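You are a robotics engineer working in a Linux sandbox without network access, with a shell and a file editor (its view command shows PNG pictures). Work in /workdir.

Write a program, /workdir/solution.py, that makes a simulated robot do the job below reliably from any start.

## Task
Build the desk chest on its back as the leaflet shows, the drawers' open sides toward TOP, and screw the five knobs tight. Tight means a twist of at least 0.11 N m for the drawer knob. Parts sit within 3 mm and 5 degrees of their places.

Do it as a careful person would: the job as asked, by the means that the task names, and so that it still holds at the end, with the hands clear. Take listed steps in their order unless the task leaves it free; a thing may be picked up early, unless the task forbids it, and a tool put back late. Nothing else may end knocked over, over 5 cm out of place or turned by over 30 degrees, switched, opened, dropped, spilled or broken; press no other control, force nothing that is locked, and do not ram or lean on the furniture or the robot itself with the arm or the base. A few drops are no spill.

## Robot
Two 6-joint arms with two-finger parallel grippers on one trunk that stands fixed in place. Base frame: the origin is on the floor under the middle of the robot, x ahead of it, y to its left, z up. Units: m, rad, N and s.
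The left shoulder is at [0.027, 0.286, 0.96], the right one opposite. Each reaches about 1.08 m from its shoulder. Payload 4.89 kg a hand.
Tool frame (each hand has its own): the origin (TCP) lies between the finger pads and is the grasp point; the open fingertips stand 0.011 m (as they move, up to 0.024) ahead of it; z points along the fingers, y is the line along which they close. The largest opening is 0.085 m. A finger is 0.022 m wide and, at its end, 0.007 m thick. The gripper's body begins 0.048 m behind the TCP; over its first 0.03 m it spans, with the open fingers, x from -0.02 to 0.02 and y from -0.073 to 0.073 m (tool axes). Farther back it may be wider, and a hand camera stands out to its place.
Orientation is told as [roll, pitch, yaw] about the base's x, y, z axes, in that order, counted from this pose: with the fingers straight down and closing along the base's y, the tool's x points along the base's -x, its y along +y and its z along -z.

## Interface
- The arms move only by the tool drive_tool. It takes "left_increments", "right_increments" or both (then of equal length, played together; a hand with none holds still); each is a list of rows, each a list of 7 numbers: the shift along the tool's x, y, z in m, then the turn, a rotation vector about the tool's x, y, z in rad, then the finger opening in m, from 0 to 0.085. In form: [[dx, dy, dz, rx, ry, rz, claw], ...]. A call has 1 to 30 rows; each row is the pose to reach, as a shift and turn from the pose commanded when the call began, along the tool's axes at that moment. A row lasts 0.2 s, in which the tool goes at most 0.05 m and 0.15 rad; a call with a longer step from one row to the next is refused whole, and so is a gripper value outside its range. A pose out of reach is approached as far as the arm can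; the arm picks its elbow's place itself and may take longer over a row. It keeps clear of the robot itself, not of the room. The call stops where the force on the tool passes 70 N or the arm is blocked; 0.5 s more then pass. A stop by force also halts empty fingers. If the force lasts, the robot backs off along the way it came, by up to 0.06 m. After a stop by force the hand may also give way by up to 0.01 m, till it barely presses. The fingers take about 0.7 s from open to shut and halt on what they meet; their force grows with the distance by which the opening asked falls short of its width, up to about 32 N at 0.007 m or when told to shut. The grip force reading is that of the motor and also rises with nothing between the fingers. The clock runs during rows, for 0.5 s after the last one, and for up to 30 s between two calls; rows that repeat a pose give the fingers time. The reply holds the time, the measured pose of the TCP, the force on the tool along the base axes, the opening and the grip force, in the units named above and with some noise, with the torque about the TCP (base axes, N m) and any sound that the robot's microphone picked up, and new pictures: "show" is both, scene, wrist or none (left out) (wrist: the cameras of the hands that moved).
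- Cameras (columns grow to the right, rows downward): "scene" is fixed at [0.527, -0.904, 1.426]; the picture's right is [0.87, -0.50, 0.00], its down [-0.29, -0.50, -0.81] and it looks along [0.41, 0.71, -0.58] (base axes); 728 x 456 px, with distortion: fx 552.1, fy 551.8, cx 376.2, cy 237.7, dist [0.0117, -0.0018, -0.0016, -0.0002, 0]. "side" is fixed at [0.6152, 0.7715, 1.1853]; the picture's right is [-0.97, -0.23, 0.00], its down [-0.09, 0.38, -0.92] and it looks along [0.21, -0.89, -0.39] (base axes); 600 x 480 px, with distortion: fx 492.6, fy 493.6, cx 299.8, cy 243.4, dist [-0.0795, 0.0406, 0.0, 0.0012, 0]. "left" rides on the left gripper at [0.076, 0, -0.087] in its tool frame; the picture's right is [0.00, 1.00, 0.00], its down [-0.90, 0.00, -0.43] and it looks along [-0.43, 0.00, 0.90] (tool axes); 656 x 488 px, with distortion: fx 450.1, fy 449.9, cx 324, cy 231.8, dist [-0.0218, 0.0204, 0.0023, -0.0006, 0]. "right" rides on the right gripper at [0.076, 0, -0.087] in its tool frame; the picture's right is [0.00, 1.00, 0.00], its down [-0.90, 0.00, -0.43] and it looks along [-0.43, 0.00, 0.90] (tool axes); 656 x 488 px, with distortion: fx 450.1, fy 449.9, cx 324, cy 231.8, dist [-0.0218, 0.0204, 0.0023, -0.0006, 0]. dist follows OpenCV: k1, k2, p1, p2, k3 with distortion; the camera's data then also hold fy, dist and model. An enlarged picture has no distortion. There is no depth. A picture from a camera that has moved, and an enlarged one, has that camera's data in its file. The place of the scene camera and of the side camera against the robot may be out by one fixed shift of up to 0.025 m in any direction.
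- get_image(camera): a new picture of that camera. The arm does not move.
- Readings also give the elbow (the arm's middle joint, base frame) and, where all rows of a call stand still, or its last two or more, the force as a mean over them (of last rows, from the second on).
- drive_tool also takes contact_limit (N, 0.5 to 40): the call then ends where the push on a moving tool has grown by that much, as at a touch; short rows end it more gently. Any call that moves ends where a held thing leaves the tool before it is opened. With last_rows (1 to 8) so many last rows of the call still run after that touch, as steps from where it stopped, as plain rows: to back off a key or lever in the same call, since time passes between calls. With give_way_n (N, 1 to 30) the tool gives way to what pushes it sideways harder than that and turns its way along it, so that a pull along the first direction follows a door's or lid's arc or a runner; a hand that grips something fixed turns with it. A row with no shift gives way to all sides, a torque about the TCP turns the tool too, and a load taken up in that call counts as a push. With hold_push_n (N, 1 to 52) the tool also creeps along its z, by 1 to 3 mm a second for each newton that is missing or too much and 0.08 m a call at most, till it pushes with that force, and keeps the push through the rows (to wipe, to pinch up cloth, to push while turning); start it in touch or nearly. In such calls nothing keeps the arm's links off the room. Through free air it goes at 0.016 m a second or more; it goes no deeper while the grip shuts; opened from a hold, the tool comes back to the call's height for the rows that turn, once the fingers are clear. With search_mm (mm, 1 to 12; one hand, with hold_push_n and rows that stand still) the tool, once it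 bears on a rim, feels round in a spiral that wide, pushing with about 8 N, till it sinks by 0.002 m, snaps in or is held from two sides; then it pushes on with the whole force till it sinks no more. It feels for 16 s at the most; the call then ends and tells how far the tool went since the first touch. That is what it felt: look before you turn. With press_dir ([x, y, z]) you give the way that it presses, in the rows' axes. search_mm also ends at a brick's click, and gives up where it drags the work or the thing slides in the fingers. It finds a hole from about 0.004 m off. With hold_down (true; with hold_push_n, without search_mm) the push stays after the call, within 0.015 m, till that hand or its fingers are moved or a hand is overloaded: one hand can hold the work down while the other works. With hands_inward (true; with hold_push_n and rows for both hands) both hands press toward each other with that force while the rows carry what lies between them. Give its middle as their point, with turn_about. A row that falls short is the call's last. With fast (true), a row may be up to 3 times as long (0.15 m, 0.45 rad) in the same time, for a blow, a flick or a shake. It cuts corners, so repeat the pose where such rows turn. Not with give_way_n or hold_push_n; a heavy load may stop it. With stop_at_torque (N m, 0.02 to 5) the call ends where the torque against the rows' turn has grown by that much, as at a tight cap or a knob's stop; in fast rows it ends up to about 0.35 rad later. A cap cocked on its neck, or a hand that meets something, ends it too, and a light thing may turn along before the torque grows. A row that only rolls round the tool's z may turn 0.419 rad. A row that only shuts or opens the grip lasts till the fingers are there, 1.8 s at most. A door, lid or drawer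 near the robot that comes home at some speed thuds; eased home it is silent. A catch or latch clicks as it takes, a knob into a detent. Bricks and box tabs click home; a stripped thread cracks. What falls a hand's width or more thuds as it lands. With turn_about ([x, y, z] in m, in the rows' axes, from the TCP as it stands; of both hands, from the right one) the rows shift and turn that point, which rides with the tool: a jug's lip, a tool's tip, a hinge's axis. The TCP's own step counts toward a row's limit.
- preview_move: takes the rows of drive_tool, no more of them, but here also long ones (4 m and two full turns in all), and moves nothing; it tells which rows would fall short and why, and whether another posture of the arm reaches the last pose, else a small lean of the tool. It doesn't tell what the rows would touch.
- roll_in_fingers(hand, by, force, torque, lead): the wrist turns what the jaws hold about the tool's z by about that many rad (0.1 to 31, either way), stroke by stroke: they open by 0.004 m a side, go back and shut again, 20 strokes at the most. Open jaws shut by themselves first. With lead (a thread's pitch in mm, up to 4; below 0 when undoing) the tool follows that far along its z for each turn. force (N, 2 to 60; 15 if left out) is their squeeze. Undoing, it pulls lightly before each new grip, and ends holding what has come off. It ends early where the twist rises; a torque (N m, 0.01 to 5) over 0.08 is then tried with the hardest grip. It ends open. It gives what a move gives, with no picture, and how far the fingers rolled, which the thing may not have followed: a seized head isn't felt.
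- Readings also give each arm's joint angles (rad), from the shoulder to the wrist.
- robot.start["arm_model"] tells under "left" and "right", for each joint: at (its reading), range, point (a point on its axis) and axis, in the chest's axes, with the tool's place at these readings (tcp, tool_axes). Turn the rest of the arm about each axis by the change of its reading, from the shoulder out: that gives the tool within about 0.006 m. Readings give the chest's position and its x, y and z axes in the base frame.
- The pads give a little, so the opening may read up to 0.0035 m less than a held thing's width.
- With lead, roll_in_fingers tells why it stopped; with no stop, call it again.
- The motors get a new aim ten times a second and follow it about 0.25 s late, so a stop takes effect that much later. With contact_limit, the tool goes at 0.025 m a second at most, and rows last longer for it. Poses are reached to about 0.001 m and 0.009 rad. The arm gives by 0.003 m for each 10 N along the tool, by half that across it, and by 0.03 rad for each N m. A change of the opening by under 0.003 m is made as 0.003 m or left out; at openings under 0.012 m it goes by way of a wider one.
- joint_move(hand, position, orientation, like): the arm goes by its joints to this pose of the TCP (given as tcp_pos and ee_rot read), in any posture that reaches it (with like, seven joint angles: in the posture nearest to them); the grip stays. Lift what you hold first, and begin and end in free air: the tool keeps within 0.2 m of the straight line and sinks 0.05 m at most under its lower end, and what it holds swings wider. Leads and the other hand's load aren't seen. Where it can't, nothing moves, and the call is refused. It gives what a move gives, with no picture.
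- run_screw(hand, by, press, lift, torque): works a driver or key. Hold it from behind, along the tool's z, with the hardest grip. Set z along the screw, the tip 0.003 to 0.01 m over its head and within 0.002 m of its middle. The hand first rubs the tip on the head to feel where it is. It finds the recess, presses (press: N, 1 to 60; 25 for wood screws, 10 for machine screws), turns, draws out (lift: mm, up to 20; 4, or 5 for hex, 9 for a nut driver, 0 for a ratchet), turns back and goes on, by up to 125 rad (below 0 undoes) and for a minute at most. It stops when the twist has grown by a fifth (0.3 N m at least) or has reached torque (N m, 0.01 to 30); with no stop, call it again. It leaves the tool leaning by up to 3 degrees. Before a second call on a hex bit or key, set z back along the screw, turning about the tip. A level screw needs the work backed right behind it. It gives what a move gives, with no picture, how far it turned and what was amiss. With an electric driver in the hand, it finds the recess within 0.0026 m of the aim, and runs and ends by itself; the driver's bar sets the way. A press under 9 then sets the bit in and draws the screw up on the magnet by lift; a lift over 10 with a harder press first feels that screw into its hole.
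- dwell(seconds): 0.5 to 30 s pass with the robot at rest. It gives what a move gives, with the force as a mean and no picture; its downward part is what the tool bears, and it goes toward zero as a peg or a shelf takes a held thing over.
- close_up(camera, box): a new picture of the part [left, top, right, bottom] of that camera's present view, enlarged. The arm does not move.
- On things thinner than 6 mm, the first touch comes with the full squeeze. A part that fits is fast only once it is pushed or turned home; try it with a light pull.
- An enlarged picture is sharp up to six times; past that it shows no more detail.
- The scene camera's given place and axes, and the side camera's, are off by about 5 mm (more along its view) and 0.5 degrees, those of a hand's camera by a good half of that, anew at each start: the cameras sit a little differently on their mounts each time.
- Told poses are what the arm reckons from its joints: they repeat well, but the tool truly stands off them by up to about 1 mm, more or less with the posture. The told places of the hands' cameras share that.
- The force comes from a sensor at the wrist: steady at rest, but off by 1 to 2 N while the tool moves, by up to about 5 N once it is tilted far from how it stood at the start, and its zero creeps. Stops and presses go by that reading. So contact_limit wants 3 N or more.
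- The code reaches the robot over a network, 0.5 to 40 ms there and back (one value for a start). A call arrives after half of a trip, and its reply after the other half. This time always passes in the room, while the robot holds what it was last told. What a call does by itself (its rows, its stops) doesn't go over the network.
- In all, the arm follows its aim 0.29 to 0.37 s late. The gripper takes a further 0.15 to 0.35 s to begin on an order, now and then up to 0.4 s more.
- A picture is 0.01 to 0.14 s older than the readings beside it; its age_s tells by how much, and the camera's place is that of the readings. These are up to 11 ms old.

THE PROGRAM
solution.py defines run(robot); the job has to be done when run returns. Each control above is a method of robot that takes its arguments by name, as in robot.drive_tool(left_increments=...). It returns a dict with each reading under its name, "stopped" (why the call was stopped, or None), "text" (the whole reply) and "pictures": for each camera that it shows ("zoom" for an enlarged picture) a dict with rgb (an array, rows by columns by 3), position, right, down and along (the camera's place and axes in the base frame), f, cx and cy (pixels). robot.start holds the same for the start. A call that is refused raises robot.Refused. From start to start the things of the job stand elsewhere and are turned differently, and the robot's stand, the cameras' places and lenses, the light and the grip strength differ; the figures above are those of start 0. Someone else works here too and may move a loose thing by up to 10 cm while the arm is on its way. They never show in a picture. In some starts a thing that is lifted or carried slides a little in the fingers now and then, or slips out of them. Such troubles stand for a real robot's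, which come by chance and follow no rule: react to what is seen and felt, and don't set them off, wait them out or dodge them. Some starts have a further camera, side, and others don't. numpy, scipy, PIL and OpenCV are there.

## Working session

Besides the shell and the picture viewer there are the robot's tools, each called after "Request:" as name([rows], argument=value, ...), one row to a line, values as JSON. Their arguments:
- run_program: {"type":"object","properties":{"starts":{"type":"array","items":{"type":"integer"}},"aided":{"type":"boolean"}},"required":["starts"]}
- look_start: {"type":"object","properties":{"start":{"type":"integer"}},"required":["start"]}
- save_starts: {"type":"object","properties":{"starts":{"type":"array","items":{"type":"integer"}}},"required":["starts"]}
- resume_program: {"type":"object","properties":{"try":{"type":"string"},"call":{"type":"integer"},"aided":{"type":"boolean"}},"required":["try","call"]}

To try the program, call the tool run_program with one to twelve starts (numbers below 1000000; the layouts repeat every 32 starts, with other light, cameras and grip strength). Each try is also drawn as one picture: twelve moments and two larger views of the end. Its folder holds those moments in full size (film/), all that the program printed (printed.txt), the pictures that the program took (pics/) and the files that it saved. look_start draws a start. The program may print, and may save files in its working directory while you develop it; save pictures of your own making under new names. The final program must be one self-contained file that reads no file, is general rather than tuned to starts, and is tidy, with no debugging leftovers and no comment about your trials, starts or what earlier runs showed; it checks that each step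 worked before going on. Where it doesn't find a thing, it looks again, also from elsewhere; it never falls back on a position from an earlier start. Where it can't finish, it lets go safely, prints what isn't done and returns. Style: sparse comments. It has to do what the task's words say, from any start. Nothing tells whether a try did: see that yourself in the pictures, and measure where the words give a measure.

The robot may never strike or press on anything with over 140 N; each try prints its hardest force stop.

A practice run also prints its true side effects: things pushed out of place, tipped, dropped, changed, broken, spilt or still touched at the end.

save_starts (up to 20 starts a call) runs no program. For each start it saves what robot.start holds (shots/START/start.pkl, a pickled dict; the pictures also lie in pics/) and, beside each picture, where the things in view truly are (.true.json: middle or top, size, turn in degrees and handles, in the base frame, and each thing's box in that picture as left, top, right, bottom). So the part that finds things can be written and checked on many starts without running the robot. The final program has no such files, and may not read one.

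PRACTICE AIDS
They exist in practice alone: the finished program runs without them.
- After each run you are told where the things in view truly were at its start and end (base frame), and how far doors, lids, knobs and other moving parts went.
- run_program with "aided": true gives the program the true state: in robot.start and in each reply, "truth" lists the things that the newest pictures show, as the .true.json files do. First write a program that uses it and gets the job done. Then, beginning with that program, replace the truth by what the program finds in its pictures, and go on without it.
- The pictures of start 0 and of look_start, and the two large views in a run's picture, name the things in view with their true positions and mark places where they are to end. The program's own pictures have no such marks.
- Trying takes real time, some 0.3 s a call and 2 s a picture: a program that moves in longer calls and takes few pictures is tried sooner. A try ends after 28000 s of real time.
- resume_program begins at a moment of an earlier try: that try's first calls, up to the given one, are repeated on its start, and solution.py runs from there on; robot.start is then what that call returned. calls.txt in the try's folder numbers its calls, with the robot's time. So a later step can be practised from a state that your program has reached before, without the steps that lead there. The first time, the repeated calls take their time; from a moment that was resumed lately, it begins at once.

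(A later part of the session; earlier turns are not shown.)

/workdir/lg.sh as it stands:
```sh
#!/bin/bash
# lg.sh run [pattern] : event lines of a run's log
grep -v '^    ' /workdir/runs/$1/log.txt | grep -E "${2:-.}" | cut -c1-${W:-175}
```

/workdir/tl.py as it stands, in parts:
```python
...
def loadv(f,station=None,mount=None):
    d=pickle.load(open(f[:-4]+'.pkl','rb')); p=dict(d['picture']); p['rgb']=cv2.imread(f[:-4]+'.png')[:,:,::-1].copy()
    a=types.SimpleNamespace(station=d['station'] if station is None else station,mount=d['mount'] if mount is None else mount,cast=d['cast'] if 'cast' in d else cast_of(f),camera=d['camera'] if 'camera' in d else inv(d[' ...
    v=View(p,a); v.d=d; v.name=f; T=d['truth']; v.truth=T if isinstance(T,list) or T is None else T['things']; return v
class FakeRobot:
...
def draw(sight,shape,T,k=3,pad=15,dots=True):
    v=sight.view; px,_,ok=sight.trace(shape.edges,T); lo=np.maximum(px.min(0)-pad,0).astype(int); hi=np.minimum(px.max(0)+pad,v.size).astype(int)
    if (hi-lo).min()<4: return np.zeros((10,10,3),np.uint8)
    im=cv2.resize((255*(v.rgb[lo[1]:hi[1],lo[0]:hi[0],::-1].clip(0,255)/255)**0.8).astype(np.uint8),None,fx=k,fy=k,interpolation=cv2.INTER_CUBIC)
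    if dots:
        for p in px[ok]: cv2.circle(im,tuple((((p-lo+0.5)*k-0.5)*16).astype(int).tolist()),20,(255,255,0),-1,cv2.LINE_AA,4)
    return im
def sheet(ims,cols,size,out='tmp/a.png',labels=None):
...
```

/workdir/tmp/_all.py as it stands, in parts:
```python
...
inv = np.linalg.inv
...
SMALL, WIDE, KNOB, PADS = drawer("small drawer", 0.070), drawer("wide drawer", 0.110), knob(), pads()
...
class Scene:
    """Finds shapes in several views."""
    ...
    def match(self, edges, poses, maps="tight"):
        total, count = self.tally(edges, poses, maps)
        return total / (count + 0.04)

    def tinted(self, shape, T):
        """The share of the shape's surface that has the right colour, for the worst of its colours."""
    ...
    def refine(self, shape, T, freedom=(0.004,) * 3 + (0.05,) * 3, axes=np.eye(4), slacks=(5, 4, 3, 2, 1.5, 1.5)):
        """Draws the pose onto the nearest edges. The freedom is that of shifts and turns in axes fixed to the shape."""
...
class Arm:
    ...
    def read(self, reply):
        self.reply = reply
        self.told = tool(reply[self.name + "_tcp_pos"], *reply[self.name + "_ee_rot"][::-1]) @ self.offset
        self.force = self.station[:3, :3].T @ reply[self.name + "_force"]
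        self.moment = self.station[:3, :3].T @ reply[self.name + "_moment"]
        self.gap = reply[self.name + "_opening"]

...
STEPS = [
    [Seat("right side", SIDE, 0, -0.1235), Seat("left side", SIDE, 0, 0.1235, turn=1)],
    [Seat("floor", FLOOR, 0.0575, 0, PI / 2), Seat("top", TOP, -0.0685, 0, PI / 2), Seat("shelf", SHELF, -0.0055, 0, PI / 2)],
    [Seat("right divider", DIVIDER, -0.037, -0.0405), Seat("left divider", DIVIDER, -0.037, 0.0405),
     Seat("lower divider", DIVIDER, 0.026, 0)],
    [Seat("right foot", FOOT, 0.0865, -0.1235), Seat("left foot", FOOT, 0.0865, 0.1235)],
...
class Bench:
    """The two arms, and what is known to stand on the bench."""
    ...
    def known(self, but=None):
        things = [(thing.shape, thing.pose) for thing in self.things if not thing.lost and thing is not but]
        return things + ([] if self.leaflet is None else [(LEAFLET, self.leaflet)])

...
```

```bash
cd /workdir && grep -n "PLAN top" runs/030_start1/log.txt | head -3; awk '/PLAN floor/{c++} c>=1' runs/030_start1/log.txt | sed -n 1,62p | cut -c1-200
```

```text
121:PLAN top T[0.0614 0.3202 0.0467][-0.02 -0.02  1.57]  1.12 l w12 tip[0 0 8] tilt0.13 -> top
175:PLAN top T[-0.0012  0.5194  0.0437][ 0.   -0.01  3.14]  0.93 l w12 tip[0 0 0] tilt0.13 -> top
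229:PLAN top T[-0.0491  0.5203  0.0449][ 0.   -0.01  3.14]  0.93 l w12 tip[0 0 0] tilt0.13 -> top
PLAN floor T[0.0109 0.3198 0.0471][-0.01 -0.01  1.57]  3.08 r w12 tip[-40   0  17] tilt0.65 -> floor
    112 l t183 11 T[-0.3384  0.5701  0.3011][-0.   -0.    0.11] e [-0.4 -0.3  0.  -0.8 -0.4  1.5] F [ 0.6 -0.1  0.4] M [0.05 0.08 0.02] g 0.0851 m0.354 
    113 r t188 21 T[0.0097 0.2349 0.1234][ 0.52  0.5  -1.51] e [-0.  -0.4  0.4 -0.4  1.4 -0.9] F [-0.4  0.4 -0.5] M [-0.08 -0.09 -0.03] g 0.0317 m0.027 
 last look d[ 0.  -0.3  0. ][ 0  0 -1]
    115 r t189 1 T[0.0098 0.2348 0.1235][ 0.52  0.5  -1.51] e [ 0.4 -0.5  0.5 -0.4 -0.2 -2.9] F [-0.5  0.5 -0.6] M [-0.07 -0.09 -0.03] g 0.0317 m0.027 
    116 r t191 10 T[0.0104 0.2658 0.0837][ 0.52  0.5  -1.51] e [ 0.4  0.3  0.5 -0.4 -0.2 -2.9] F [-0.3  0.3 -0.9] M [-0.03 -0.08 -0.04] g 0.0317 m0.014 
    117 r t193 1 T[0.01   0.2659 0.0837][ 0.52  0.5  -1.51] e [ 0.1  0.4  0.6 -0.4  3.  -0.5] F [-1.5  0.8 -0.7] M [ 0.   -0.06 -0.02] g 0.0121 m0.014 
 regard 41 first s0.53 d[-0.1  0.   0. ][ 0 -2  0]  truth[2 0 1] y-90.0 t0
    119 r t195 4 T[0.0097 0.2656 0.1015][ 0.52  0.5  -1.51] e [-0.2  0.1  0.4 -3.4 -0.2 -2.9] F [-0.   1.1 -2.6] M [-0.21 -0.04 -0.02] g 0.0121 m0.014 
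    120 r t200 21 T[ 0.0576 -0.0542  0.1987][ 0.51  0.51 -1.51] e [ 0.1 -0.  -0.1 -0.  -3.5  2.1] F [ 0.1  0.9 -2.3] M [-0.22 -0.04  0.01] g 0.0121 m0.054 
 regard 42  s0.48 d[-0.2 -0.  -0.1][0 0 0]  truth[ 1  2 -1] y-90.0 t0
    122 r t201 1 T[ 0.0577 -0.0542  0.1782][ 0.51  0.51 -1.51] e [ 0.2  0.   0.4 -0.  -3.5  2.1] F [-0.1  0.6 -2.4] M [-0.17 -0.05 -0.01] g 0.0121 m0.059 
    123 r t202 4 T[ 0.0577 -0.054   0.1778][ 0.51  0.51 -1.51] e [ 0.3  0.2 -0.1 -0.  -3.5  2. ] F [-0.1  0.7 -2.2] M [-0.19 -0.04 -0.01] g 0.0121 m0.059 
    124 r t204 7 T[ 0.0578 -0.054   0.1725][ 0.51  0.51 -1.51] e [ 0.3  0.2  0.7 -0.  -1.9  1.3] F [-0.5  0.7 -0.7] M [-0.25 -0.01 -0.05] g 0.0121 m0.059 
    125 r t206 4 T[ 0.0579 -0.054   0.1698][ 0.51  0.51 -1.51] e [ 0.4  0.2 -0.  -0.  -3.5  0.1] F [ 0.1  0.5 -2.2] M [-0.2  -0.08 -0.07] g 0.0121 m0.060 
    126 r t208 5 T[ 0.0577 -0.0543  0.1672][ 0.52  0.51 -1.51] e [ 0.2 -0.1  0.4  2.  -2.7  0.7] F [ 0.1  0.5 -1.9] M [-0.2  -0.07 -0.05] g 0.0121 m0.061 
    127 r t210 5 T[ 0.0578 -0.0541  0.1629][ 0.51  0.51 -1.51] e [ 0.3  0.1  0.1 -0.  -2.7  2.7] F [-0.   0.4 -2.5] M [-0.16 -0.04 -0.03] g 0.0121 m0.061 
    128 r t212 7 T[ 0.058  -0.0541  0.1556][ 0.51  0.51 -1.51] e [ 0.5  0.1 -0.2 -0.  -2.7  2.7] F [-0.1  0.5 -1.6] M [-0.24 -0.08 -0.01] g 0.0121 m0.062 
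    129 r t216 15 T[ 0.0582 -0.054   0.0893][ 0.51  0.51 -1.51] e [ 0.7  0.2  5.5  2.  -2.7  2.7] F [-0.6  0.8  1.2] M [-0.24 -0.01 -0.01] g 0.0121 m0.071 in row 15 (right hand): the force on the tool
    130 r t216 1 T[ 0.0582 -0.054   0.0896][ 0.51  0.51 -1.51] e [ 0.7  0.2 -0.7 -0.  -2.7  2.7] F [-0.2  0.6 -1.9] M [-0.22 -0.07 -0.01] g 0.0121 m0.071 
    131 r t218 1 T[ 0.0582 -0.054   0.0897][ 0.51  0.51 -1.51] e [ 0.7  0.2 -0.6 -0.  -2.7  2.6] F [-0.   0.8  0. ] M [-0.16 -0.04  0.02] g 0.0323 m0.071 
    132 r t220 5 T[ 0.0571 -0.0844  0.1295][ 0.51  0.51 -1.51] e [-0.3  0.2 -0.5 -0.  -2.7  2.6] F [ 0.2  1.  -1.3] M [-0.07 -0.01  0.02] g 0.0323 m0.070 
    133 r t224 18 T[-0.0307  0.012   0.2909][-0.01 -0.12 -0.14] e [-0.3 -0.2 -0.2  1.4  2.5 -2.3] F [-0.2 -0.1 -0.6] M [ 0.   -0.02  0.02] g 0.0851 m0.064 
    135 r t227 11 T[-0.0001 -0.067   0.2907][ 0.05 -0.12  0.86] e [ 0.2  0.4 -0.3 -0.4  0.9 -2.3] F [-0.5  0.5 -0.1] M [-0.09 -0.08 -0.02] g 0.0851 m0.063 
 check 044_home_r floor seated s0.71 vis0.51 d[ 0.1 -0.4  0.5][-3  2 -3] truth[ 1  0 -1] y-90.0 t0
    137 l t228 1 T[-0.3378  0.5699  0.3011][ 0.   -0.    0.11] e [ 0.3 -0.4  0.   1.4 -0.1  1.1] F [ 1.  -0.1  0.6] M [0.03 0.15 0.01] g 0.0851 m0.354 
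ADVANCE call 137 open 17
    138 r t232 13 T[-0.3376 -0.3693  0.2984][ 0.   -0.   -0.11] e [ 0.2 -0.3 -0.9  0.6 -4.3  0.8] F [0.5 0.5 0.2] M [-0.08  0.05  0.01] g 0.0851 m0.356 
    139 l t235 13 T[-0.0468  0.3199  0.2581][ 0.   -0.23  0.  ] e [ 0.1 -0.1 -0.2  3.1 -0.4  1.1] F [ 1.2 -0.   0.2] M [0.03 0.19 0.02] g 0.0851 m0.162 
    141 l t238 12 T[0.0235 0.3784 0.2758][-0.01 -0.02 -1.  ] e [-0.3  0.5 -0.2 -0.9  0.8  2.6] F [ 0.6 -0.   0.1] M [0.01 0.09 0.03] g 0.0851 m0.049 
 check 046_study_l top ok s0.66 vis0.41 d[ 0.2 -0.4  0.2][-21   1  -1] truth[0 0 1] y-90.0 t0
PLAN top T[0.0614 0.3202 0.0467][-0.02 -0.02  1.57]  1.12 l w12 tip[0 0 8] tilt0.13 -> top
    143 l t242 8 T[0.06   0.3298 0.1279][-0.09 -0.12 -1.57] e [ 0.2 -0.  -0.3 -2.3 -4.3 -3.1] F [ 0.9 -0.4  0.2] M [0.06 0.14 0.02] g 0.0319 m0.057 
 last look d[-0.  -0.1 -0. ][ 0  0 -2]
    145 l t243 1 T[0.06   0.3298 0.128 ][-0.09 -0.12 -1.57] e [ 0.3 -0.  -0.2 -2.2 -4.3 -4.7] F [ 1.1 -0.4  0.1] M [0.05 0.18 0.02] g 0.0319 m0.057 
    146 l t245 10 T[0.0608 0.3234 0.0781][-0.09 -0.12 -1.57] e [ 0.1  0.1 -0.6 -1.2 -3.3 -3.8] F [0.9 0.2 0.4] M [-0.01  0.14  0.  ] g 0.0319 m0.062 
    147 l t247 1 T[0.0607 0.3231 0.0781][-0.09 -0.12 -1.57] e [ 0.  -0.2 -0.6  3.8  1.6  2.5] F [0.1 0.2 0.5] M [-0.02  0.13  0.02] g 0.0121 m0.061 
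 regard 48 first s0.32 d[ 0.  -0.   0.2][ 0 -2  0]  truth[1 0 1] y-90.0 t1
    149 l t249 4 T[0.0606 0.3232 0.0965][-0.09 -0.12 -1.57] e [-0.1 -0.1 -0.2  1.8 -0.4  0.8] F [ 0.5  0.3 -2.2] M [-0.03  0.07  0.  ] g 0.0121 m0.059 
    150 l t254 22 T[-0.0685  0.0027  0.1938][-0.11 -0.1  -1.56] e [ 0.  -0.5 -0.1 -0.6  5.7  3.7] F [ 0.4  0.9 -1.2] M [-0.12  0.06  0.01] g 0.0121 m0.030 
 regard 49  s0.31 d[ 0.  -0.  -0.8][0 9 0]  truth[ 1  2 -1] y-90.0 t1
    152 l t255 1 T[-0.068   0.0025  0.1725][-0.11 -0.1  -1.56] e [ 0.5 -0.7 -0.4 -0.6  5.7  3.7] F [ 0.6  0.  -1.2] M [0.01 0.08 0.02] g 0.0121 m0.035 
    153 l t256 1 T[-0.0684  0.0039  0.1731][-0.1  -0.11 -1.57] e [ 0.1  0.7  0.2 -0.6 -7.1 -5.6] F [ 0.9 -0.6 -1.3] M [0.08 0.12 0.02] g 0.0121 m0.038 
    154 l t257 1 T[-0.069   0.0031  0.1727][-0.1  -0.1  -1.57] e [-0.5 -0.1 -0.2  5.4 -0.2  3.5] F [ 1.3 -0.3 -1.2] M [ 0.03  0.17 -0.01] g 0.0121 m0.036 
    155 l t259 4 T[-0.0689  0.0032  0.1728][-0.1  -0.1  -1.57] e [-0.4 -0.1 -0.1  5.4 -0.2  3.5] F [ 1.1 -0.2 -0.9] M [0.04 0.14 0.  ] g 0.0121 m0.036 
    156 l t260 6 T[-0.069   0.0032  0.1679][-0.09 -0.1  -1.57] e [-0.5 -0.   1.   9.4 -2.2  3.7] F [ 1.4 -0.7  3. ] M [0.15 0.11 0.11] g 0.0121 m0.037 
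    157 l t262 4 T[-0.0691  0.0033  0.1655][-0.09 -0.09 -1.56] e [-0.6  0.1  0.6 14.4 -2.2  5.7] F [ 1.6 -0.2  2.7] M [0.22 0.09 0.09] g 0.0121 m0.037 
    158 l t264 5 T[-0.0691  0.003   0.1634][-0.09 -0.1  -1.56] e [-0.6 -0.2  1.5 13.4 -2.2  4.7] F [ 1.4 -1.3  3.6] M [0.25 0.1  0.07] g 0.0121 m0.038 
    159 l t266 5 T[-0.0691  0.0025  0.1609][-0.09 -0.1  -1.56] e [-0.6 -0.7  3.   9.4 -4.2  4. ] F [ 1.3 -1.8  6.7] M [0.19 0.14 0.04] g 0.0121 m0.039 
    160 l t268 7 T[-0.0685  0.0032  0.1501][-0.1  -0.1  -1.57] e [ 0.  -0.  -0.8  4.4 -3.2  0.9] F [ 2.   0.2 -1.6] M [-0.08 -0.03 -0.09] g 0.0121 m0.042 
    161 l t270 15 T[-0.0684  0.0023  0.1235][-0.1  -0.11 -1.57] e [ 0.1 -0.9 44.6  2.4 -8.1 -1.5] F [ 2.4 -1.7 -2.7] M [-0.27 -0.05  0.01] g 0.0121 m0.047 in row 9 (left hand): the force on the tool c
    162 l t271 1 T[-0.0679  0.0032  0.1246][-0.11 -0.11 -1.57] e [ 0.6  0.   0.1 -4.6 -0.2 -1.5] F [ 3.8 -0.8 -2.8] M [-0.19 -0.09 -0.01] g 0.0121 m0.047 
    163 l t272 10 T[-0.068   0.0016  0.1194][-0.1  -0.11 -1.57] e [ 0.5 -1.6 40.5 -4.6 -4.2 -4. ] F [ 4.1 -3.4 -3.5] M [-0.21  0.1   0.02] g 0.0121 m0.048 in row 5 (left hand): the force on the tool c
    164 l t273 1 T[-0.068   0.002   0.1198][-0.11 -0.11 -1.57] e [ 0.5 -1.2 -0.6 -7.6 -2.2 -3.2] F [ 6.3 -4.9 -4.6] M [-0.28 -0.05 -0.19] g 0.0121 m0.048 
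    165 l t275 9 T[-0.068   0.0006  0.1169][-0.11 -0.11 -1.57] e [ 0.5 -1.4 38.  -4.6 -3.2 -2.1] F [ 4.7 -4.2 -2.1] M [-0.18 -0.15 -0.05] g 0.0121 m0.047 in row 5 (left hand): the force on the tool ch
    166 l t276 1 T[-0.068   0.0008  0.1172][-0.11 -0.11 -1.57] e [ 0.5 -1.2 -0.7 -6.6 -2.2 -2.2] F [ 5.4 -5.1 -4. ] M [-0.26 -0.14 -0.02] g 0.0121 m0.047 
    167 l t279 13 T[-0.0698  0.0019  0.1801][-0.1  -0.1  -1.57] e [-1.3 -0.1  1.2  4.4  1.8  0.2] F [ 1.   0.7 -6.5] M [-0.11  0.54 -0.01] g 0.0121 m0.034 
TROUBLE the top jams
    169 l t288 35 T[-0.0045  0.5203  0.1025][ 0.01 -0.13 -0.  ] e [-1.3  0.3  3.5  8.1 -1.  -0.4] F [-0.1 -0.9 -1.7] M [0.2  0.39 0.07] g 0.0121 m0.168 
 regard 50  s0.31 d[-0.6 -0.   3.8][  0 211   0] TAKEN truth[ 1  1 -4] y0.0 t9
    171 l t290 3 T[-0.0024  0.52    0.0812][-0.    0.07  0.  ] e [-0.3 -0.   2.9 -2.8 -4.2  1. ] F [1.3 1.  0. ] M [-0.05 -0.09  0.06] g 0.0121 m0.116 
    172 l t291 6 T[-0.0028  0.5201  0.0771][-0.    0.09 -0.  ] e [-0.7  0.1 14.8 -3.8  7.8 -0.9] F [ 1.7 -0.  -0.9] M [0.04 0.32 0.03] g 0.0121 m0.114 in row 3 (left hand): the force on the tool chang
```

```bash
cd /workdir && W=260 ./lg.sh 030_start1 BEAR; W=260 ./lg.sh 030_start0 BEAR; sed -n 175,200p runs/030_start1/log.txt | cut -c1-170 | tail -16; grep -n "def enter" -A28 v1/src/*.py | cut -d- -f3- | cut -c1-170
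```

```text
BEARINGS T[ 0.8486 -0.1003  0.7395][-0.  0.  0.] T[ 0.8487 -0.1022  0.7403][-0.  0. -0.] T[0.2434 0.1975 0.1319][0.41 0.43 1.57] ['d[ 0.6 -0.5  0.4][0 0 0]', 'd[ 0.3 -1.4  0.1][0 0 0]']
BEARINGS T[ 0.8994 -0.1012  0.7397][-0.  0. -0.] T[ 0.9002 -0.1019  0.7402][-0.  0. -0.] T[ 0.3167 -0.0036  0.131 ][0.43 0.43 1.52] ['d[-0.5 -0.1  0.8][0 0 0]', 'd[-1.2 -1.2  0.3][0 0 0]']
    212 l t358 1 T[-0.0677  0.0036  0.1652][-0.1  -0.1  -1.57] e [ 0.8  0.4  0.3  3.8 -0.2  2.5] F [ 0.1  0.1 -1.4] M [0.01 0.02 0.02] g 0.0121 m0.037 
    213 l t359 1 T[-0.0684  0.0031  0.1645][-0.11 -0.11 -1.57] e [ 0.1 -0.1 -0.4 -5.3 -2.2 -4.2] F [ 0.7  0.5 -1.3] M [-0.02  0.12  0.  ] g 0.0121 m0.039 
    214 l t360 1 T[-0.0694  0.0035  0.1648][-0.11 -0.1  -1.57] e [-0.9  0.3 -0.1  1.7  4.7  2.8] F [ 1.3 -0.3 -1.3] M [ 0.06  0.18 -0.02] g 0.0121 m0.038 
    215 l t360 1 T[-0.0683  0.0026  0.1648][-0.1  -0.1  -1.57] e [ 0.2 -0.6 -0.1  1.7  2.8  2.1] F [ 1.2 -0.2 -1.3] M [0.05 0.2  0.  ] g 0.0121 m0.037 
    216 l t362 4 T[-0.0682  0.0025  0.1648][-0.1  -0.1  -1.57] e [ 0.3 -0.7 -0.1  1.7  2.7  2.1] F [ 1.3 -0.3 -1.3] M [ 0.08  0.19 -0.02] g 0.0121 m0.037 
    217 l t364 7 T[-0.0686  0.003   0.1587][-0.1  -0.1  -1.57] e [-0.1 -0.2 -0.2  1.7  2.8  2.1] F [ 0.9  0.2 -1.2] M [0.01 0.13 0.  ] g 0.0121 m0.039 
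    218 l t366 4 T[-0.0687  0.003   0.1569][-0.1  -0.1  -1.57] e [-0.2 -0.2 -0.   1.7  2.8  2.1] F [ 0.5  0.6 -1.1] M [-0.05  0.07  0.01] g 0.0121 m0.039 
    219 l t367 5 T[-0.0685  0.003   0.1537][-0.1  -0.1  -1.57] e [ 0.  -0.2 -0.2  1.7  2.8  2.1] F [ 0.1  0.7 -1.3] M [-0.06  0.01  0.03] g 0.0121 m0.040 
    220 l t369 6 T[-0.0686  0.0028  0.15  ][-0.1  -0.1  -1.57] e [-0.1 -0.4  0.1  1.7  2.8  2.1] F [ 1.1  1.  -0.7] M [-0.09  0.16  0.01] g 0.0121 m0.041 
    221 l t371 7 T[-0.0683  0.0026  0.1431][-0.1  -0.1  -1.57] e [ 0.2 -0.6  0.2  1.7  2.8  2.1] F [ 0.4  0.1 -1.6] M [0.01 0.05 0.04] g 0.0121 m0.042 
    222 l t375 15 T[-0.0677  0.0025  0.0838][-0.11 -0.11 -1.57] e [  0.8  -0.6  12.9 -10.2  -4.2   3. ] F [0.4 1.2 1.7] M [-0.26  0.14 -0.01] g 0.0121 m0.054 in row 15 (l
    223 l t376 1 T[-0.0682  0.003   0.0843][-0.11 -0.11 -1.57] e [ 0.3 -0.2 -0.5 -5.2 -2.2  0.8] F [ 0.2  0.8 -1.2] M [-0.1   0.06  0.01] g 0.0121 m0.053 
    224 l t377 3 T[-0.0682  0.0028  0.0839][-0.11 -0.11 -1.57] e [ 0.3 -0.4 13.  -8.2 -4.2  1. ] F [ 0.8 -0.1  0.2] M [0.   0.12 0.02] g 0.0121 m0.054 in row 3 (left hand
    225 l t378 1 T[-0.0681  0.0024  0.0847][-0.1  -0.11 -1.57] e [ 0.4 -0.8 -0.2 -1.2 -3.2  0.9] F [ 0.6 -0.6 -0.4] M [-0.18  0.08  0.01] g 0.0121 m0.053 
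    226 l t380 3 T[-0.0676  0.0027  0.0837][-0.1  -0.11 -1.57] e [ 0.9  0.3 12.8 -3.2 -3.2  0.9] F [-0.1  0.1  1.8] M [-0.16  0.04 -0.01] g 0.0121 m0.053 in row 3 (left h
    227 l t380 1 T[-0.0686  0.0018  0.0841][-0.1  -0.11 -1.57] e [-0.1 -0.6 -0.6 -1.2 -2.2  0.8] F [ 0.4  0.1 -1.5] M [0.02 0.06 0.01] g 0.0121 m0.053 
v1/src/d_carcass.py:78:def enter(arm, seat, guide, lever):
    """Brings the load into the mouth of its guides; tells whether it went in."""
    arm.settle(shifted(seat, z=guide + 0.004), lever)
    arm.rest()
    force, moment = arm.force, arm.moment
    for depth in (0.002, 0.004, 0.007):
        target = shifted(seat, z=max(guide - depth, -0.001))
        arm.move(target, step=0.002, hold=3)
        twist = abs((arm.moment - moment) @ seat[:3, 1])
        if twist > 0.25 or arm.force[2] - force[2] > 12:
            break
        if arm.pose[2, 3] - seat[2, 3] < guide - 0.003 and twist < 0.2:
            return True
    arm.move(shifted(seat, z=guide + 0.005), step=0.004)
    return False


def slide(arm, seat, press):
    """Pushes the load down its guides, yielding to them sideways. Gives the height left."""
    for limit in (10, 14, 18):
        drift = arm.pose[:3, 3] - arm.goal[:3, 3]
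        seat = shifted(seat, *drift[:2] * (abs(drift[:2]) > 0.0007))
        arm.move(shifted(seat, z=-press), step=0.005, contact_limit=limit)
        left = arm.pose[2, 3] - seat[2, 3]
        if left < 0.0015:
            break
        arm.move(shifted(seat, z=left + 0.001))
    return left
```

```bash
cd /workdir && W=150 ./lg.sh 030_start1 | sed -n '/TROUBLE/,$p' | grep -v "^ check.*ok\|search" | head -50
```

```text
TROUBLE the top jams
 regard 50  s0.31 d[-0.6 -0.   3.8][  0 211   0] TAKEN truth[ 1  1 -4] y0.0 t9
 check 057_rev_l divider LOST s0.22 vis0.24 d[0. 0. 0.][0 0 0] truth[  1 -17 -16] y-90.0 t76
ADVANCE call 197 open 17
PLAN top T[-0.0012  0.5194  0.0437][ 0.   -0.01  3.14]  0.93 l w12 tip[0 0 0] tilt0.13 -> top
 last look d[0.  0.6 0. ][0 0 1]
 regard 65 first s0.29 d[-0.   0.  -0.1][0 2 0]  truth[1 0 0] y0.0 t0
 regard 66  s0.18 d[-0.   0.  -0.1][0 2 0]  truth[ 1 -4 -9] y-90.0 t7
TROUBLE the top jams
 regard 67  s0.17 d[-0.1  0.  -0.4][0 5 0]  truth[ 7  1 -8] y0.0 t0
 check 074_rev_l divider LOST s0.11 vis0.53 d[-0. -0.  0.][0 0 0] truth[-187 -202  -22] y-79.0 t90
ADVANCE call 258 open 17
PLAN top T[-0.0491  0.5203  0.0449][ 0.   -0.01  3.14]  0.93 l w12 tip[0 0 0] tilt0.13 -> top
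 last look d[ 0.  -0.6 -0. ][0 0 0]
 regard 82 first s0.26 d[-0.1  0.  -0.8][ 0 11  0]  truth[ 7  0 -1] y0.0 t0
 regard 83  s0.22 d[ 7.8  0.  -2.3][  0 100   0]  truth[  1 -16  -5] y-90.0 t1
TROUBLE the top jams
 regard 84  s0.19 d[ 5.9 -0.  -1.8][ 0 58  0]  truth[17  1 -5] y0.0 t0
ADVANCE call 309 open 17
PLAN top T[-0.0238  0.5209  0.0419][-0.03 -0.   -3.13]  0.92 l w12 tip[0 0 0] tilt0.11 -> top
 last look d[ 0.  -0.2  0. ][0 0 4]
 regard 95 first s0.27 d[ 0.  -0.   0.1][ 0 -3  0]  truth[16  0  2] y0.0 t0
 regard 96  s0.30 d[-0.1  0.  -0.6][0 6 0]  truth[  0 -14   2] y-90.0 t1
 check 098_home_r top seated s0.52 vis0.47 d[0.3 0.3 0.1][-4  5 -2] truth[  1 -16   0] y-90.0 t0
ADVANCE call 343 open 16
PLAN shelf T[0.1106 0.3201 0.046 ][-0.   -0.    1.57]  1.81 l w12 tip[0 0 8] tilt0.52 -> shelf
 last look d[0. 0. 0.][0 0 0]
 regard 102 first s0.51 d[-1.1  0.  -0. ][ 0 -6  0]  truth[0 1 1] y-90.0 t1
 regard 103  s0.35 d[-0.7  0.  -0.4][0 1 0]  truth[-1  2  0] y-90.0 t0
 check 105_home_l shelf seated s0.62 vis0.51 d[-0.4  1.  -0.7][-6  3  2] truth[1 3 0] y-90.0 t0
ADVANCE call 376 open 15
 check 107_study_l divider LOST s0.16 vis0.52 d[0. 0. 0.][0 0 0] truth[ 1 25  0] y-90.0 t41
TROUBLE a divider is no longer where it was
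 check 114_rev_l side LOST s0.19 vis0.41 d[0. 0. 0.][0 0 0] truth[-153  419   -4] y-171.0 t180
 check 114_rev_l floor LOST s0.12 vis0.35 d[0. 0. 0.][0 0 0] truth[-101  632  -10] y15.0 t0
 check 114_rev_l top seated s0.44 vis0.35 d[-1.1 -0.3 -0.1][-6 -5  4] truth[  0 -13  -1] y-90.0 t0
 check 114_rev_l shelf seated s0.63 vis0.36 d[-0.6  1.   0.1][-6  3  3] truth[ 1  3 -1] y-90.0 t0
 check 114_rev_l divider LOST s0.35 vis0.40 d[0. 0. 0.][0 0 0] truth[1 5 1] y-90.0 t8
 check 114_rev_l foot LOST s0.23 vis0.40 d[0. 0. 0.][0 0 0] truth[-5 11  5] y-91.0 t20
END ['left side', 'floor', 'right divider', 'left divider', 'lower divider', 'right foot', 'left foot', 'drawer 1', 'drawer 2', 'drawer 3', 'drawer 4'
```

```bash
cd /workdir && W=150 ./lg.sh 030_start0 | grep -v "^ last look\|^ regard\|ADVANCE\|search\|_rev_.* ok\|_rev_.*seated" | sed -n '8,70p'
```

```text
 check 037_home_l side seated s0.51 vis0.42 d[-0.5  0.4  0.7][ 3 -1  0] truth[1 1 1] y90.0 t180
 check 039_study_l floor ok s0.60 vis0.44 d[-0.2  0.4  0.8][-16   2  -1] truth[0 1 1] y-90.0 t0
PLAN floor T[0.0106 0.3198 0.0473][-0.01 -0.01  1.57]  5.72 l w12 tip[0 0 8] tilt0.02 -> T[-0.15    0.04    0.0425][0.   0.   1.57]
 check 044_study_l floor ok s0.77 vis0.59 d[ 0.3  0.3 -0.5][-3 -1 -1] truth[0 1 0] y-90.0 t0
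PLAN floor T[-0.1503  0.0401  0.042 ][-0.   -0.    1.57]  2.94 r w12 tip[ 0  0 17] tilt0.78 -> floor
 check 049_home_r floor seated s0.70 vis0.51 d[-0.1 -1.5  1.5][-6  5 -6] truth[ 0  2 -2] y-90.0 t0
 check 051_study_l top ok s0.55 vis0.44 d[-0.2  0.   0.3][-19   0   0] truth[-1  1  1] y-90.0 t0
PLAN top T[0.061  0.3198 0.0468][-0.01 -0.02  1.57]  1.75 l w12 tip[0 0 8] tilt0.39 -> top
TROUBLE the top jams
 check 062_rev_l side LOST s0.20 vis0.35 d[0. 0. 0.][0 0 0] truth[-82  42   6] y-92.0 t4
 check 062_rev_l side LOST s0.18 vis0.36 d[0. 0. 0.][0 0 0] truth[-78  44   2] y88.0 t175
 check 062_rev_l floor LOST s0.17 vis0.48 d[0. 0. 0.][0 0 0] truth[-78  40   1] y-91.0 t4
 check 076_study_r side ok s0.56 vis0.52 d[-0.3 -0.2  0.1][1 0 2] truth[-1  2  0] y-92.0 t4
PLAN side T[-0.0815 -0.0829  0.0555][ 0.   -0.07 -0.03]  0.72 r w14 tip[-3  0  9] tilt0.07 -> right side
 check 081_home_r side seated s0.68 vis0.48 d[-0.3 -0.1  0.4][ 4  3 -3] truth[-1  1 -1] y-90.0 t0
 check 083_study_r floor ok s0.69 vis0.53 d[-0.3 -2.6 -0.9][  1  -5 -34] truth[0 1 0] y-89.0 t5
PLAN floor T[-0.0179  0.0396  0.0532][-0.06 -0.07  1.59] aside 6.41 r w12 tip[0 0 8] tilt0.08 -> T[-0.2    -0.28    0.0425][0.   0.   1.57]
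 check 088_study_r side ok s0.46 vis0.53 d[-3.   0.3  0.8][-10   4   4] truth[8 1 2] y88.0 t175
PLAN side T[-0.0802  0.1654  0.0508][-0.13  0.02  3.11]  1.01 l w14 tip[-3  0 -9] tilt0.21 -> left side
 check 093_home_l side seated s0.48 vis0.42 d[-1.6  0.1 -0. ][ 6 -4  3] truth[1 1 1] y90.0 t180
 check 095_study_r floor ok s0.76 vis0.59 d[-0.   0.7 -0.3][-1 -1  2] truth[-1  2 -1] y-90.0 t0
PLAN floor T[-0.2001 -0.2801  0.0422][-0.   -0.01  1.57]  2.91 r w12 tip[ 0  0 17] tilt0.79 -> floor
 check 100_home_r floor seated s0.68 vis0.51 d[ 0.  -1.1  0.2][-3  0 -1] truth[0 1 0] y-90.0 t0
 check 102_study_r top ok s0.41 vis0.54 d[-0.  -1.7  0.1][-6 -4 -6] truth[  9   1 -13] y-91.0 t0
PLAN top T[-0.1454  0.0428  0.055 ][-0.03 -0.03  1.55]  0.85 r w12 tip[  0   0 -17] tilt0.04 -> top
TROUBLE a top is no longer where it was
 check 116_study_r top ok s0.69 vis0.55 d[ 0.1 -0.3 -0.4][-2 -1  2] truth[0 1 0] y-91.0 t0
PLAN top T[-0.1363  0.0432  0.0422][ 0.   -0.01  1.55]  0.90 r w12 tip[  0   0 -26] tilt0.01 -> top
 enter failed
 check 122_home_r top seated s0.62 vis0.46 d[-1.9  0.2  1.2][-6  0  2] truth[ 0  3 -2] y-90.0 t0
 check 124_study_l shelf ok s0.64 vis0.50 d[-0.2  0.4  0.1][ 1 -2  1] truth[0 1 2] y-90.0 t0
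PLAN shelf T[0.1106 0.3198 0.0466][ 0.   -0.    1.57]  5.99 l w12 tip[20  0  8] tilt0.67 -> shelf
 check 129_home_l shelf seated s0.67 vis0.47 d[ 0.  -0.4 -0.5][-2  1  2] truth[0 1 0] y-90.0 t0
 check 131_study_l divider ok s0.51 vis0.51 d[-0.1 -0.5 -0.1][-8  4 -8] truth[0 2 1] y-90.0 t0
PLAN divider T[-0.0651  0.2056  0.0461][-0.    0.01 -0.  ]  1.09 r w10 tip[6 0 8] tilt0.26 -> right divider
 check 136_home_r divider seated s0.61 vis0.27 d[ 0.9  0.8 -0.2][8 3 5] truth[-1  2  0] y-90.0 t0
 check 138_study_l divider ok s0.45 vis0.51 d[-0.2 -0.3  0. ][ -4   3 -13] truth[0 1 1] y-90.0 t0
PLAN divider T[-0.0648  0.2578  0.046 ][ 0.  0. -0.]  1.14 l w10 tip[6 0 8] tilt0.26 -> left divider
 check 143_home_l divider seated s0.52 vis0.26 d[-0.1 -0.8 -0.8][-4  2  2] truth[1 1 1] y-90.0 t0
 check 145_study_l divider ok s0.43 vis0.51 d[-1.1  0.1 -0.1][ 7  7 -7] truth[0 1 1] y-90.0 t0
PLAN divider T[-0.0651  0.3101  0.0464][ 0.01  0.01 -0.01]  2.14 r w10 tip[6 0 8] tilt0.52 -> lower divider
 check 150_home_r divider seated s0.60 vis0.28 d[ 0.1 -0.2  0.2][ 8 -4  1] truth[ 1  2 -1] y-90.0 t0
 check 152_study_l foot ok s0.70 vis0.57 d[ 0.3  0.4 -0.4][  2   5 -25] truth[0 1 2] y-90.0 t0
PLAN foot T[-0.1596  0.225   0.046 ][0.   0.01 0.01]  1.31 r w28 tip[2 0 8] tilt0.25 -> right foot
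 check 157_home_r foot seated s0.60 vis0.33 d[-0.6  0.3  0.7][ -4  11 -20] truth[ 1  1 -1] y-90.0 t0
 check 159_study_l foot ok s0.73 vis0.58 d[-0.6  0.9  0.3][ 3  5 17] truth[0 0 1] y-90.0 t0
PLAN foot T[-0.1596  0.2959  0.0468][0.   0.   0.02]  2.31 l w28 tip[8 0 8] tilt0.52 -> left foot
 check 164_home_l foot seated s0.60 vis0.32 d[-1.6 -0.8  0.6][-10  -5   4] truth[2 2 0] y-90.0 t0
 check 166_study_r small drawer ok s0.70 vis0.60 d[ 0.   0.1 -1.3][-23   9  -1] truth[0 2 0] y-55.0 t0
 votes 2.000
PLAN small drawer T[ 0.175  -0.15    0.0419][-0.    0.01 -0.95]  3.12 r w70 tip[  0 -10  26] tilt0.52 -> drawer 3
 enter failed
 enter failed
 enter failed
 check 172_home_r small drawer LOST s0.33 vis0.20 d[0. 0. 0.][0 0 0] truth[1 0 0] y-90.0 t0
TROUBLE the drawer 3 is not home
 check 184_sur_r wide drawer ok s0.70 vis0.36 d[-0.2 -0.   0.1][-1  1  0] truth[0 2 0] y-89.0 t0
 check 184_sur_r wide drawer ok s0.74 vis0.49 d[-0.1 -0.1  0.1][2 0 0] truth[ 0  1 -1] y-156.0 t0
 check 184_sur_r small drawer ok s0.70 vis0.30 d[-0.  -0.3  0.1][-2  3  0] truth[0 1 0] y157.0 t0
 check 184_sur_r small drawer ok s0.75 vis0.51 d[-0.1  0.1  0.2][ 1 -1  0] truth[0 2 0] y-67.0 t0
 check 184_sur_r knob ok s0.61 vis0.25 d[-0.1 -0.7  2.2][   0    0 1942] truth[  92 -218   -4] y155.0 t0
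 check 184_sur_r knob ok s0.65 vis0.27 d[ 0.2 -0.3  0.7][    0     0 -2663] truth[  84 -110   -3] y155.0 t0
 check 184_sur_r knob ok s0.63 vis0.30 d[ 0.4 -0.3 -0.8][    0     0 -1332] truth[-195  287   -4] y155.0 t0
```

```bash
cd /workdir && cat > tmp/c1.py <<'E'
exec(open('/workdir/tl.py').read())
vs=[loadv(f) for f in sorted(glob.glob('runs/030_start0/17[12]_home*.png'))]
st=vs[-1].d['state']; seats=list(itertools.chain(*STEPS))
b=Bench(FakeRobot()); b.leaflet=st['leaflet']
for t,(p,l,s) in zip(b.things,st['things']): t.pose,t.lost,t.seat=p,l,None if s is None else seats[s]
th=[t for t in b.things if t.seat and t.shape is SMALL][0]
sc=Scene(vs,b.known(th)); T=sc.refine(th.shape,th.pose)
print(sc.match(th.shape.edges,T),sc.tinted(th.shape,T),sc.match(th.shape.edges,th.pose),inv(th.pose)@T)
sheet([draw(s,th.shape,T,3,30) for s in sc.sights],2,(520,520))
E
python3 tmp/c1.py; python3 - <<'E'
import json,glob
print(sorted(glob.glob('/workdir/runs/031_start1/pics/*'))[-4:])
E
```

```text
0.36679931050408654 0.8444444444444444 0.33319962675690634 [[ 1.      0.002  -0.0013  0.0002]
 [-0.002   0.9993 -0.0361  0.0015]
 [ 0.0012  0.0361  0.9993  0.0005]
 [ 0.      0.      0.      1.    ]]
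['/workdir/runs/031_start1/pics/206_zoom.json', '/workdir/runs/031_start1/pics/206_zoom.png', '/workdir/runs/031_start1/pics/207_zoom.json', '/workdir/runs/031_start1/pics/207_zoom.png']
```

View /workdir/tmp/a.png

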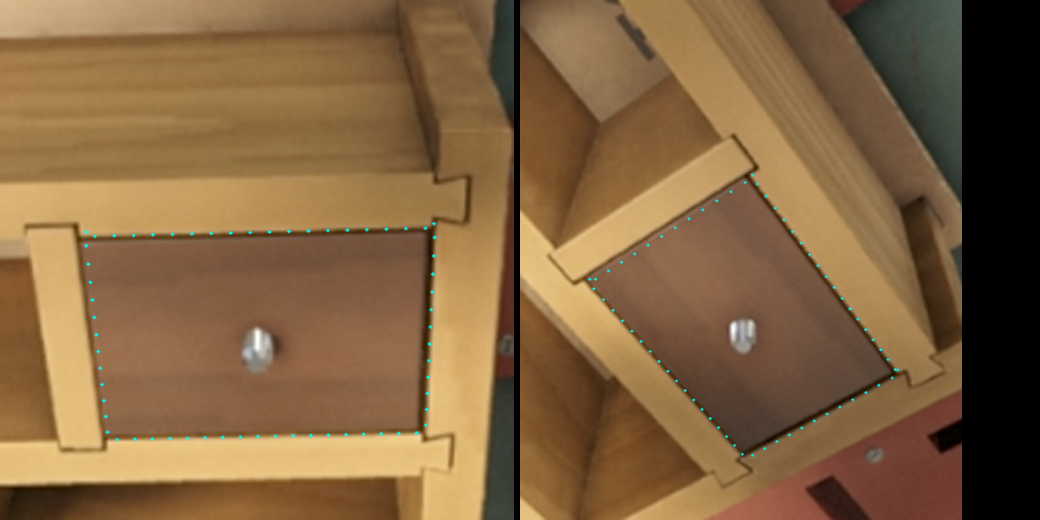

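```bash
cd /workdir && cat peek.py | head -40; cat runs/031_start1/pics/207_zoom.json | tr -d ' \n' | cut -c1-600; echo; python3 -c "
import cv2;print(cv2.imread('runs/031_start1/pics/207_zoom.png').shape)"; tail -5 runs/031_start1/calls.txt | cut -c1-200; cat runs/031_start1/pics/000_side.json | tr -d ' \n' | cut -c1-500
```

```text
import sys
# peek.py x y z size ... : solution.py that takes close-ups of base-frame points with both fixed cameras
pts=[tuple(map(float,a.split(','))) for a in sys.argv[1:]]
open('/workdir/solution.py','w').write('''
import numpy as np, cv2
def run(robot):
    ims=[]
    for cam in ('scene','side'):
        try: p=robot.get_image(camera=cam)['pictures'][cam]
        except Exception: continue
        for x,y,z,s in %r:
            d=np.array([x,y,z])-p['position']; k=p['f']/(d@p['along']); u=p['cx']+k*(d@p['right']); v=p['cy']+k*(d@p['down'])
            im=robot.close_up(camera=cam,box=[int(u-k*s),int(v-k*s*.75),int(u+k*s),int(v+k*s*.75)])['pictures']['zoom']['rgb']
            ims.append(cv2.resize(im[:,:,::-1],(560,420)))
    while len(ims)%%2: ims.append(ims[0]*0)
    cv2.imwrite('peek.png',np.vstack([np.hstack(ims[i:i+2]) for i in range(0,len(ims),2)]))
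''' % pts)
{"position":[0.1782,-0.8467,1.2999],"right":[0.7283,-0.6852,0.0],"down":[-0.3138,-0.3335,-0.889],"along":[0.6092,0.6475,-0.4579],"f":4920.1,"cx":256.5,"cy":167.9,"age_s":0.023}

(479, 600, 3)
168 275.8 s close_up
169 275.8 s close_up
170 275.9 s get_image
171 275.9 s close_up
172 276.0 s close_upcat: runs/031_start1/pics/000_side.json: No such file or directory
```

```bash
cd /workdir && for f in runs/031_start1/pics/20[2-7]*.json; do echo $f $(cat $f | tr -d ' \n' | cut -c1-260); done
```

```text
runs/031_start1/pics/202_scene.json {"position":[0.2551,0.3174,1.6187],"right":[-0.6557,-0.755,0.0],"down":[-0.6006,0.5216,-0.606],"along":[0.4575,-0.3974,-0.7955],"f":513.1,"cx":376.2,"cy":237.7,"fy":512.7,"dist":[0.0117,-0.0018,-0.0016,-0.0002,0],"model":"radial","age_s":0.025}
runs/031_start1/pics/203_zoom.json {"position":[0.2551,0.3174,1.6187],"right":[-0.6557,-0.755,0.0],"down":[-0.6006,0.5216,-0.606],"along":[0.4575,-0.3974,-0.7955],"f":4943.6,"cx":967.9,"cy":208.8,"age_s":0.019}
runs/031_start1/pics/204_zoom.json {"position":[0.2551,0.3174,1.6187],"right":[-0.6557,-0.755,0.0],"down":[-0.6006,0.5216,-0.606],"along":[0.4575,-0.3974,-0.7955],"f":5417.6,"cx":59.5,"cy":841.0,"age_s":0.025}
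runs/031_start1/pics/205_side.json {"position":[0.1782,-0.8467,1.2999],"right":[0.7283,-0.6852,0.0],"down":[-0.3138,-0.3335,-0.889],"along":[0.6092,0.6475,-0.4579],"f":418.0,"cx":299.8,"cy":243.4,"fy":418.9,"dist":[-0.0795,0.0406,0.0,0.0012,0],"model":"radial","age_s":0.043}
runs/031_start1/pics/206_zoom.json {"position":[0.1782,-0.8467,1.2999],"right":[0.7283,-0.6852,0.0],"down":[-0.3138,-0.3335,-0.889],"along":[0.6092,0.6475,-0.4579],"f":5653.9,"cx":1084.0,"cy":562.8,"age_s":0.05}
runs/031_start1/pics/207_zoom.json {"position":[0.1782,-0.8467,1.2999],"right":[0.7283,-0.6852,0.0],"down":[-0.3138,-0.3335,-0.889],"along":[0.6092,0.6475,-0.4579],"f":4920.1,"cx":256.5,"cy":167.9,"age_s":0.023}
```

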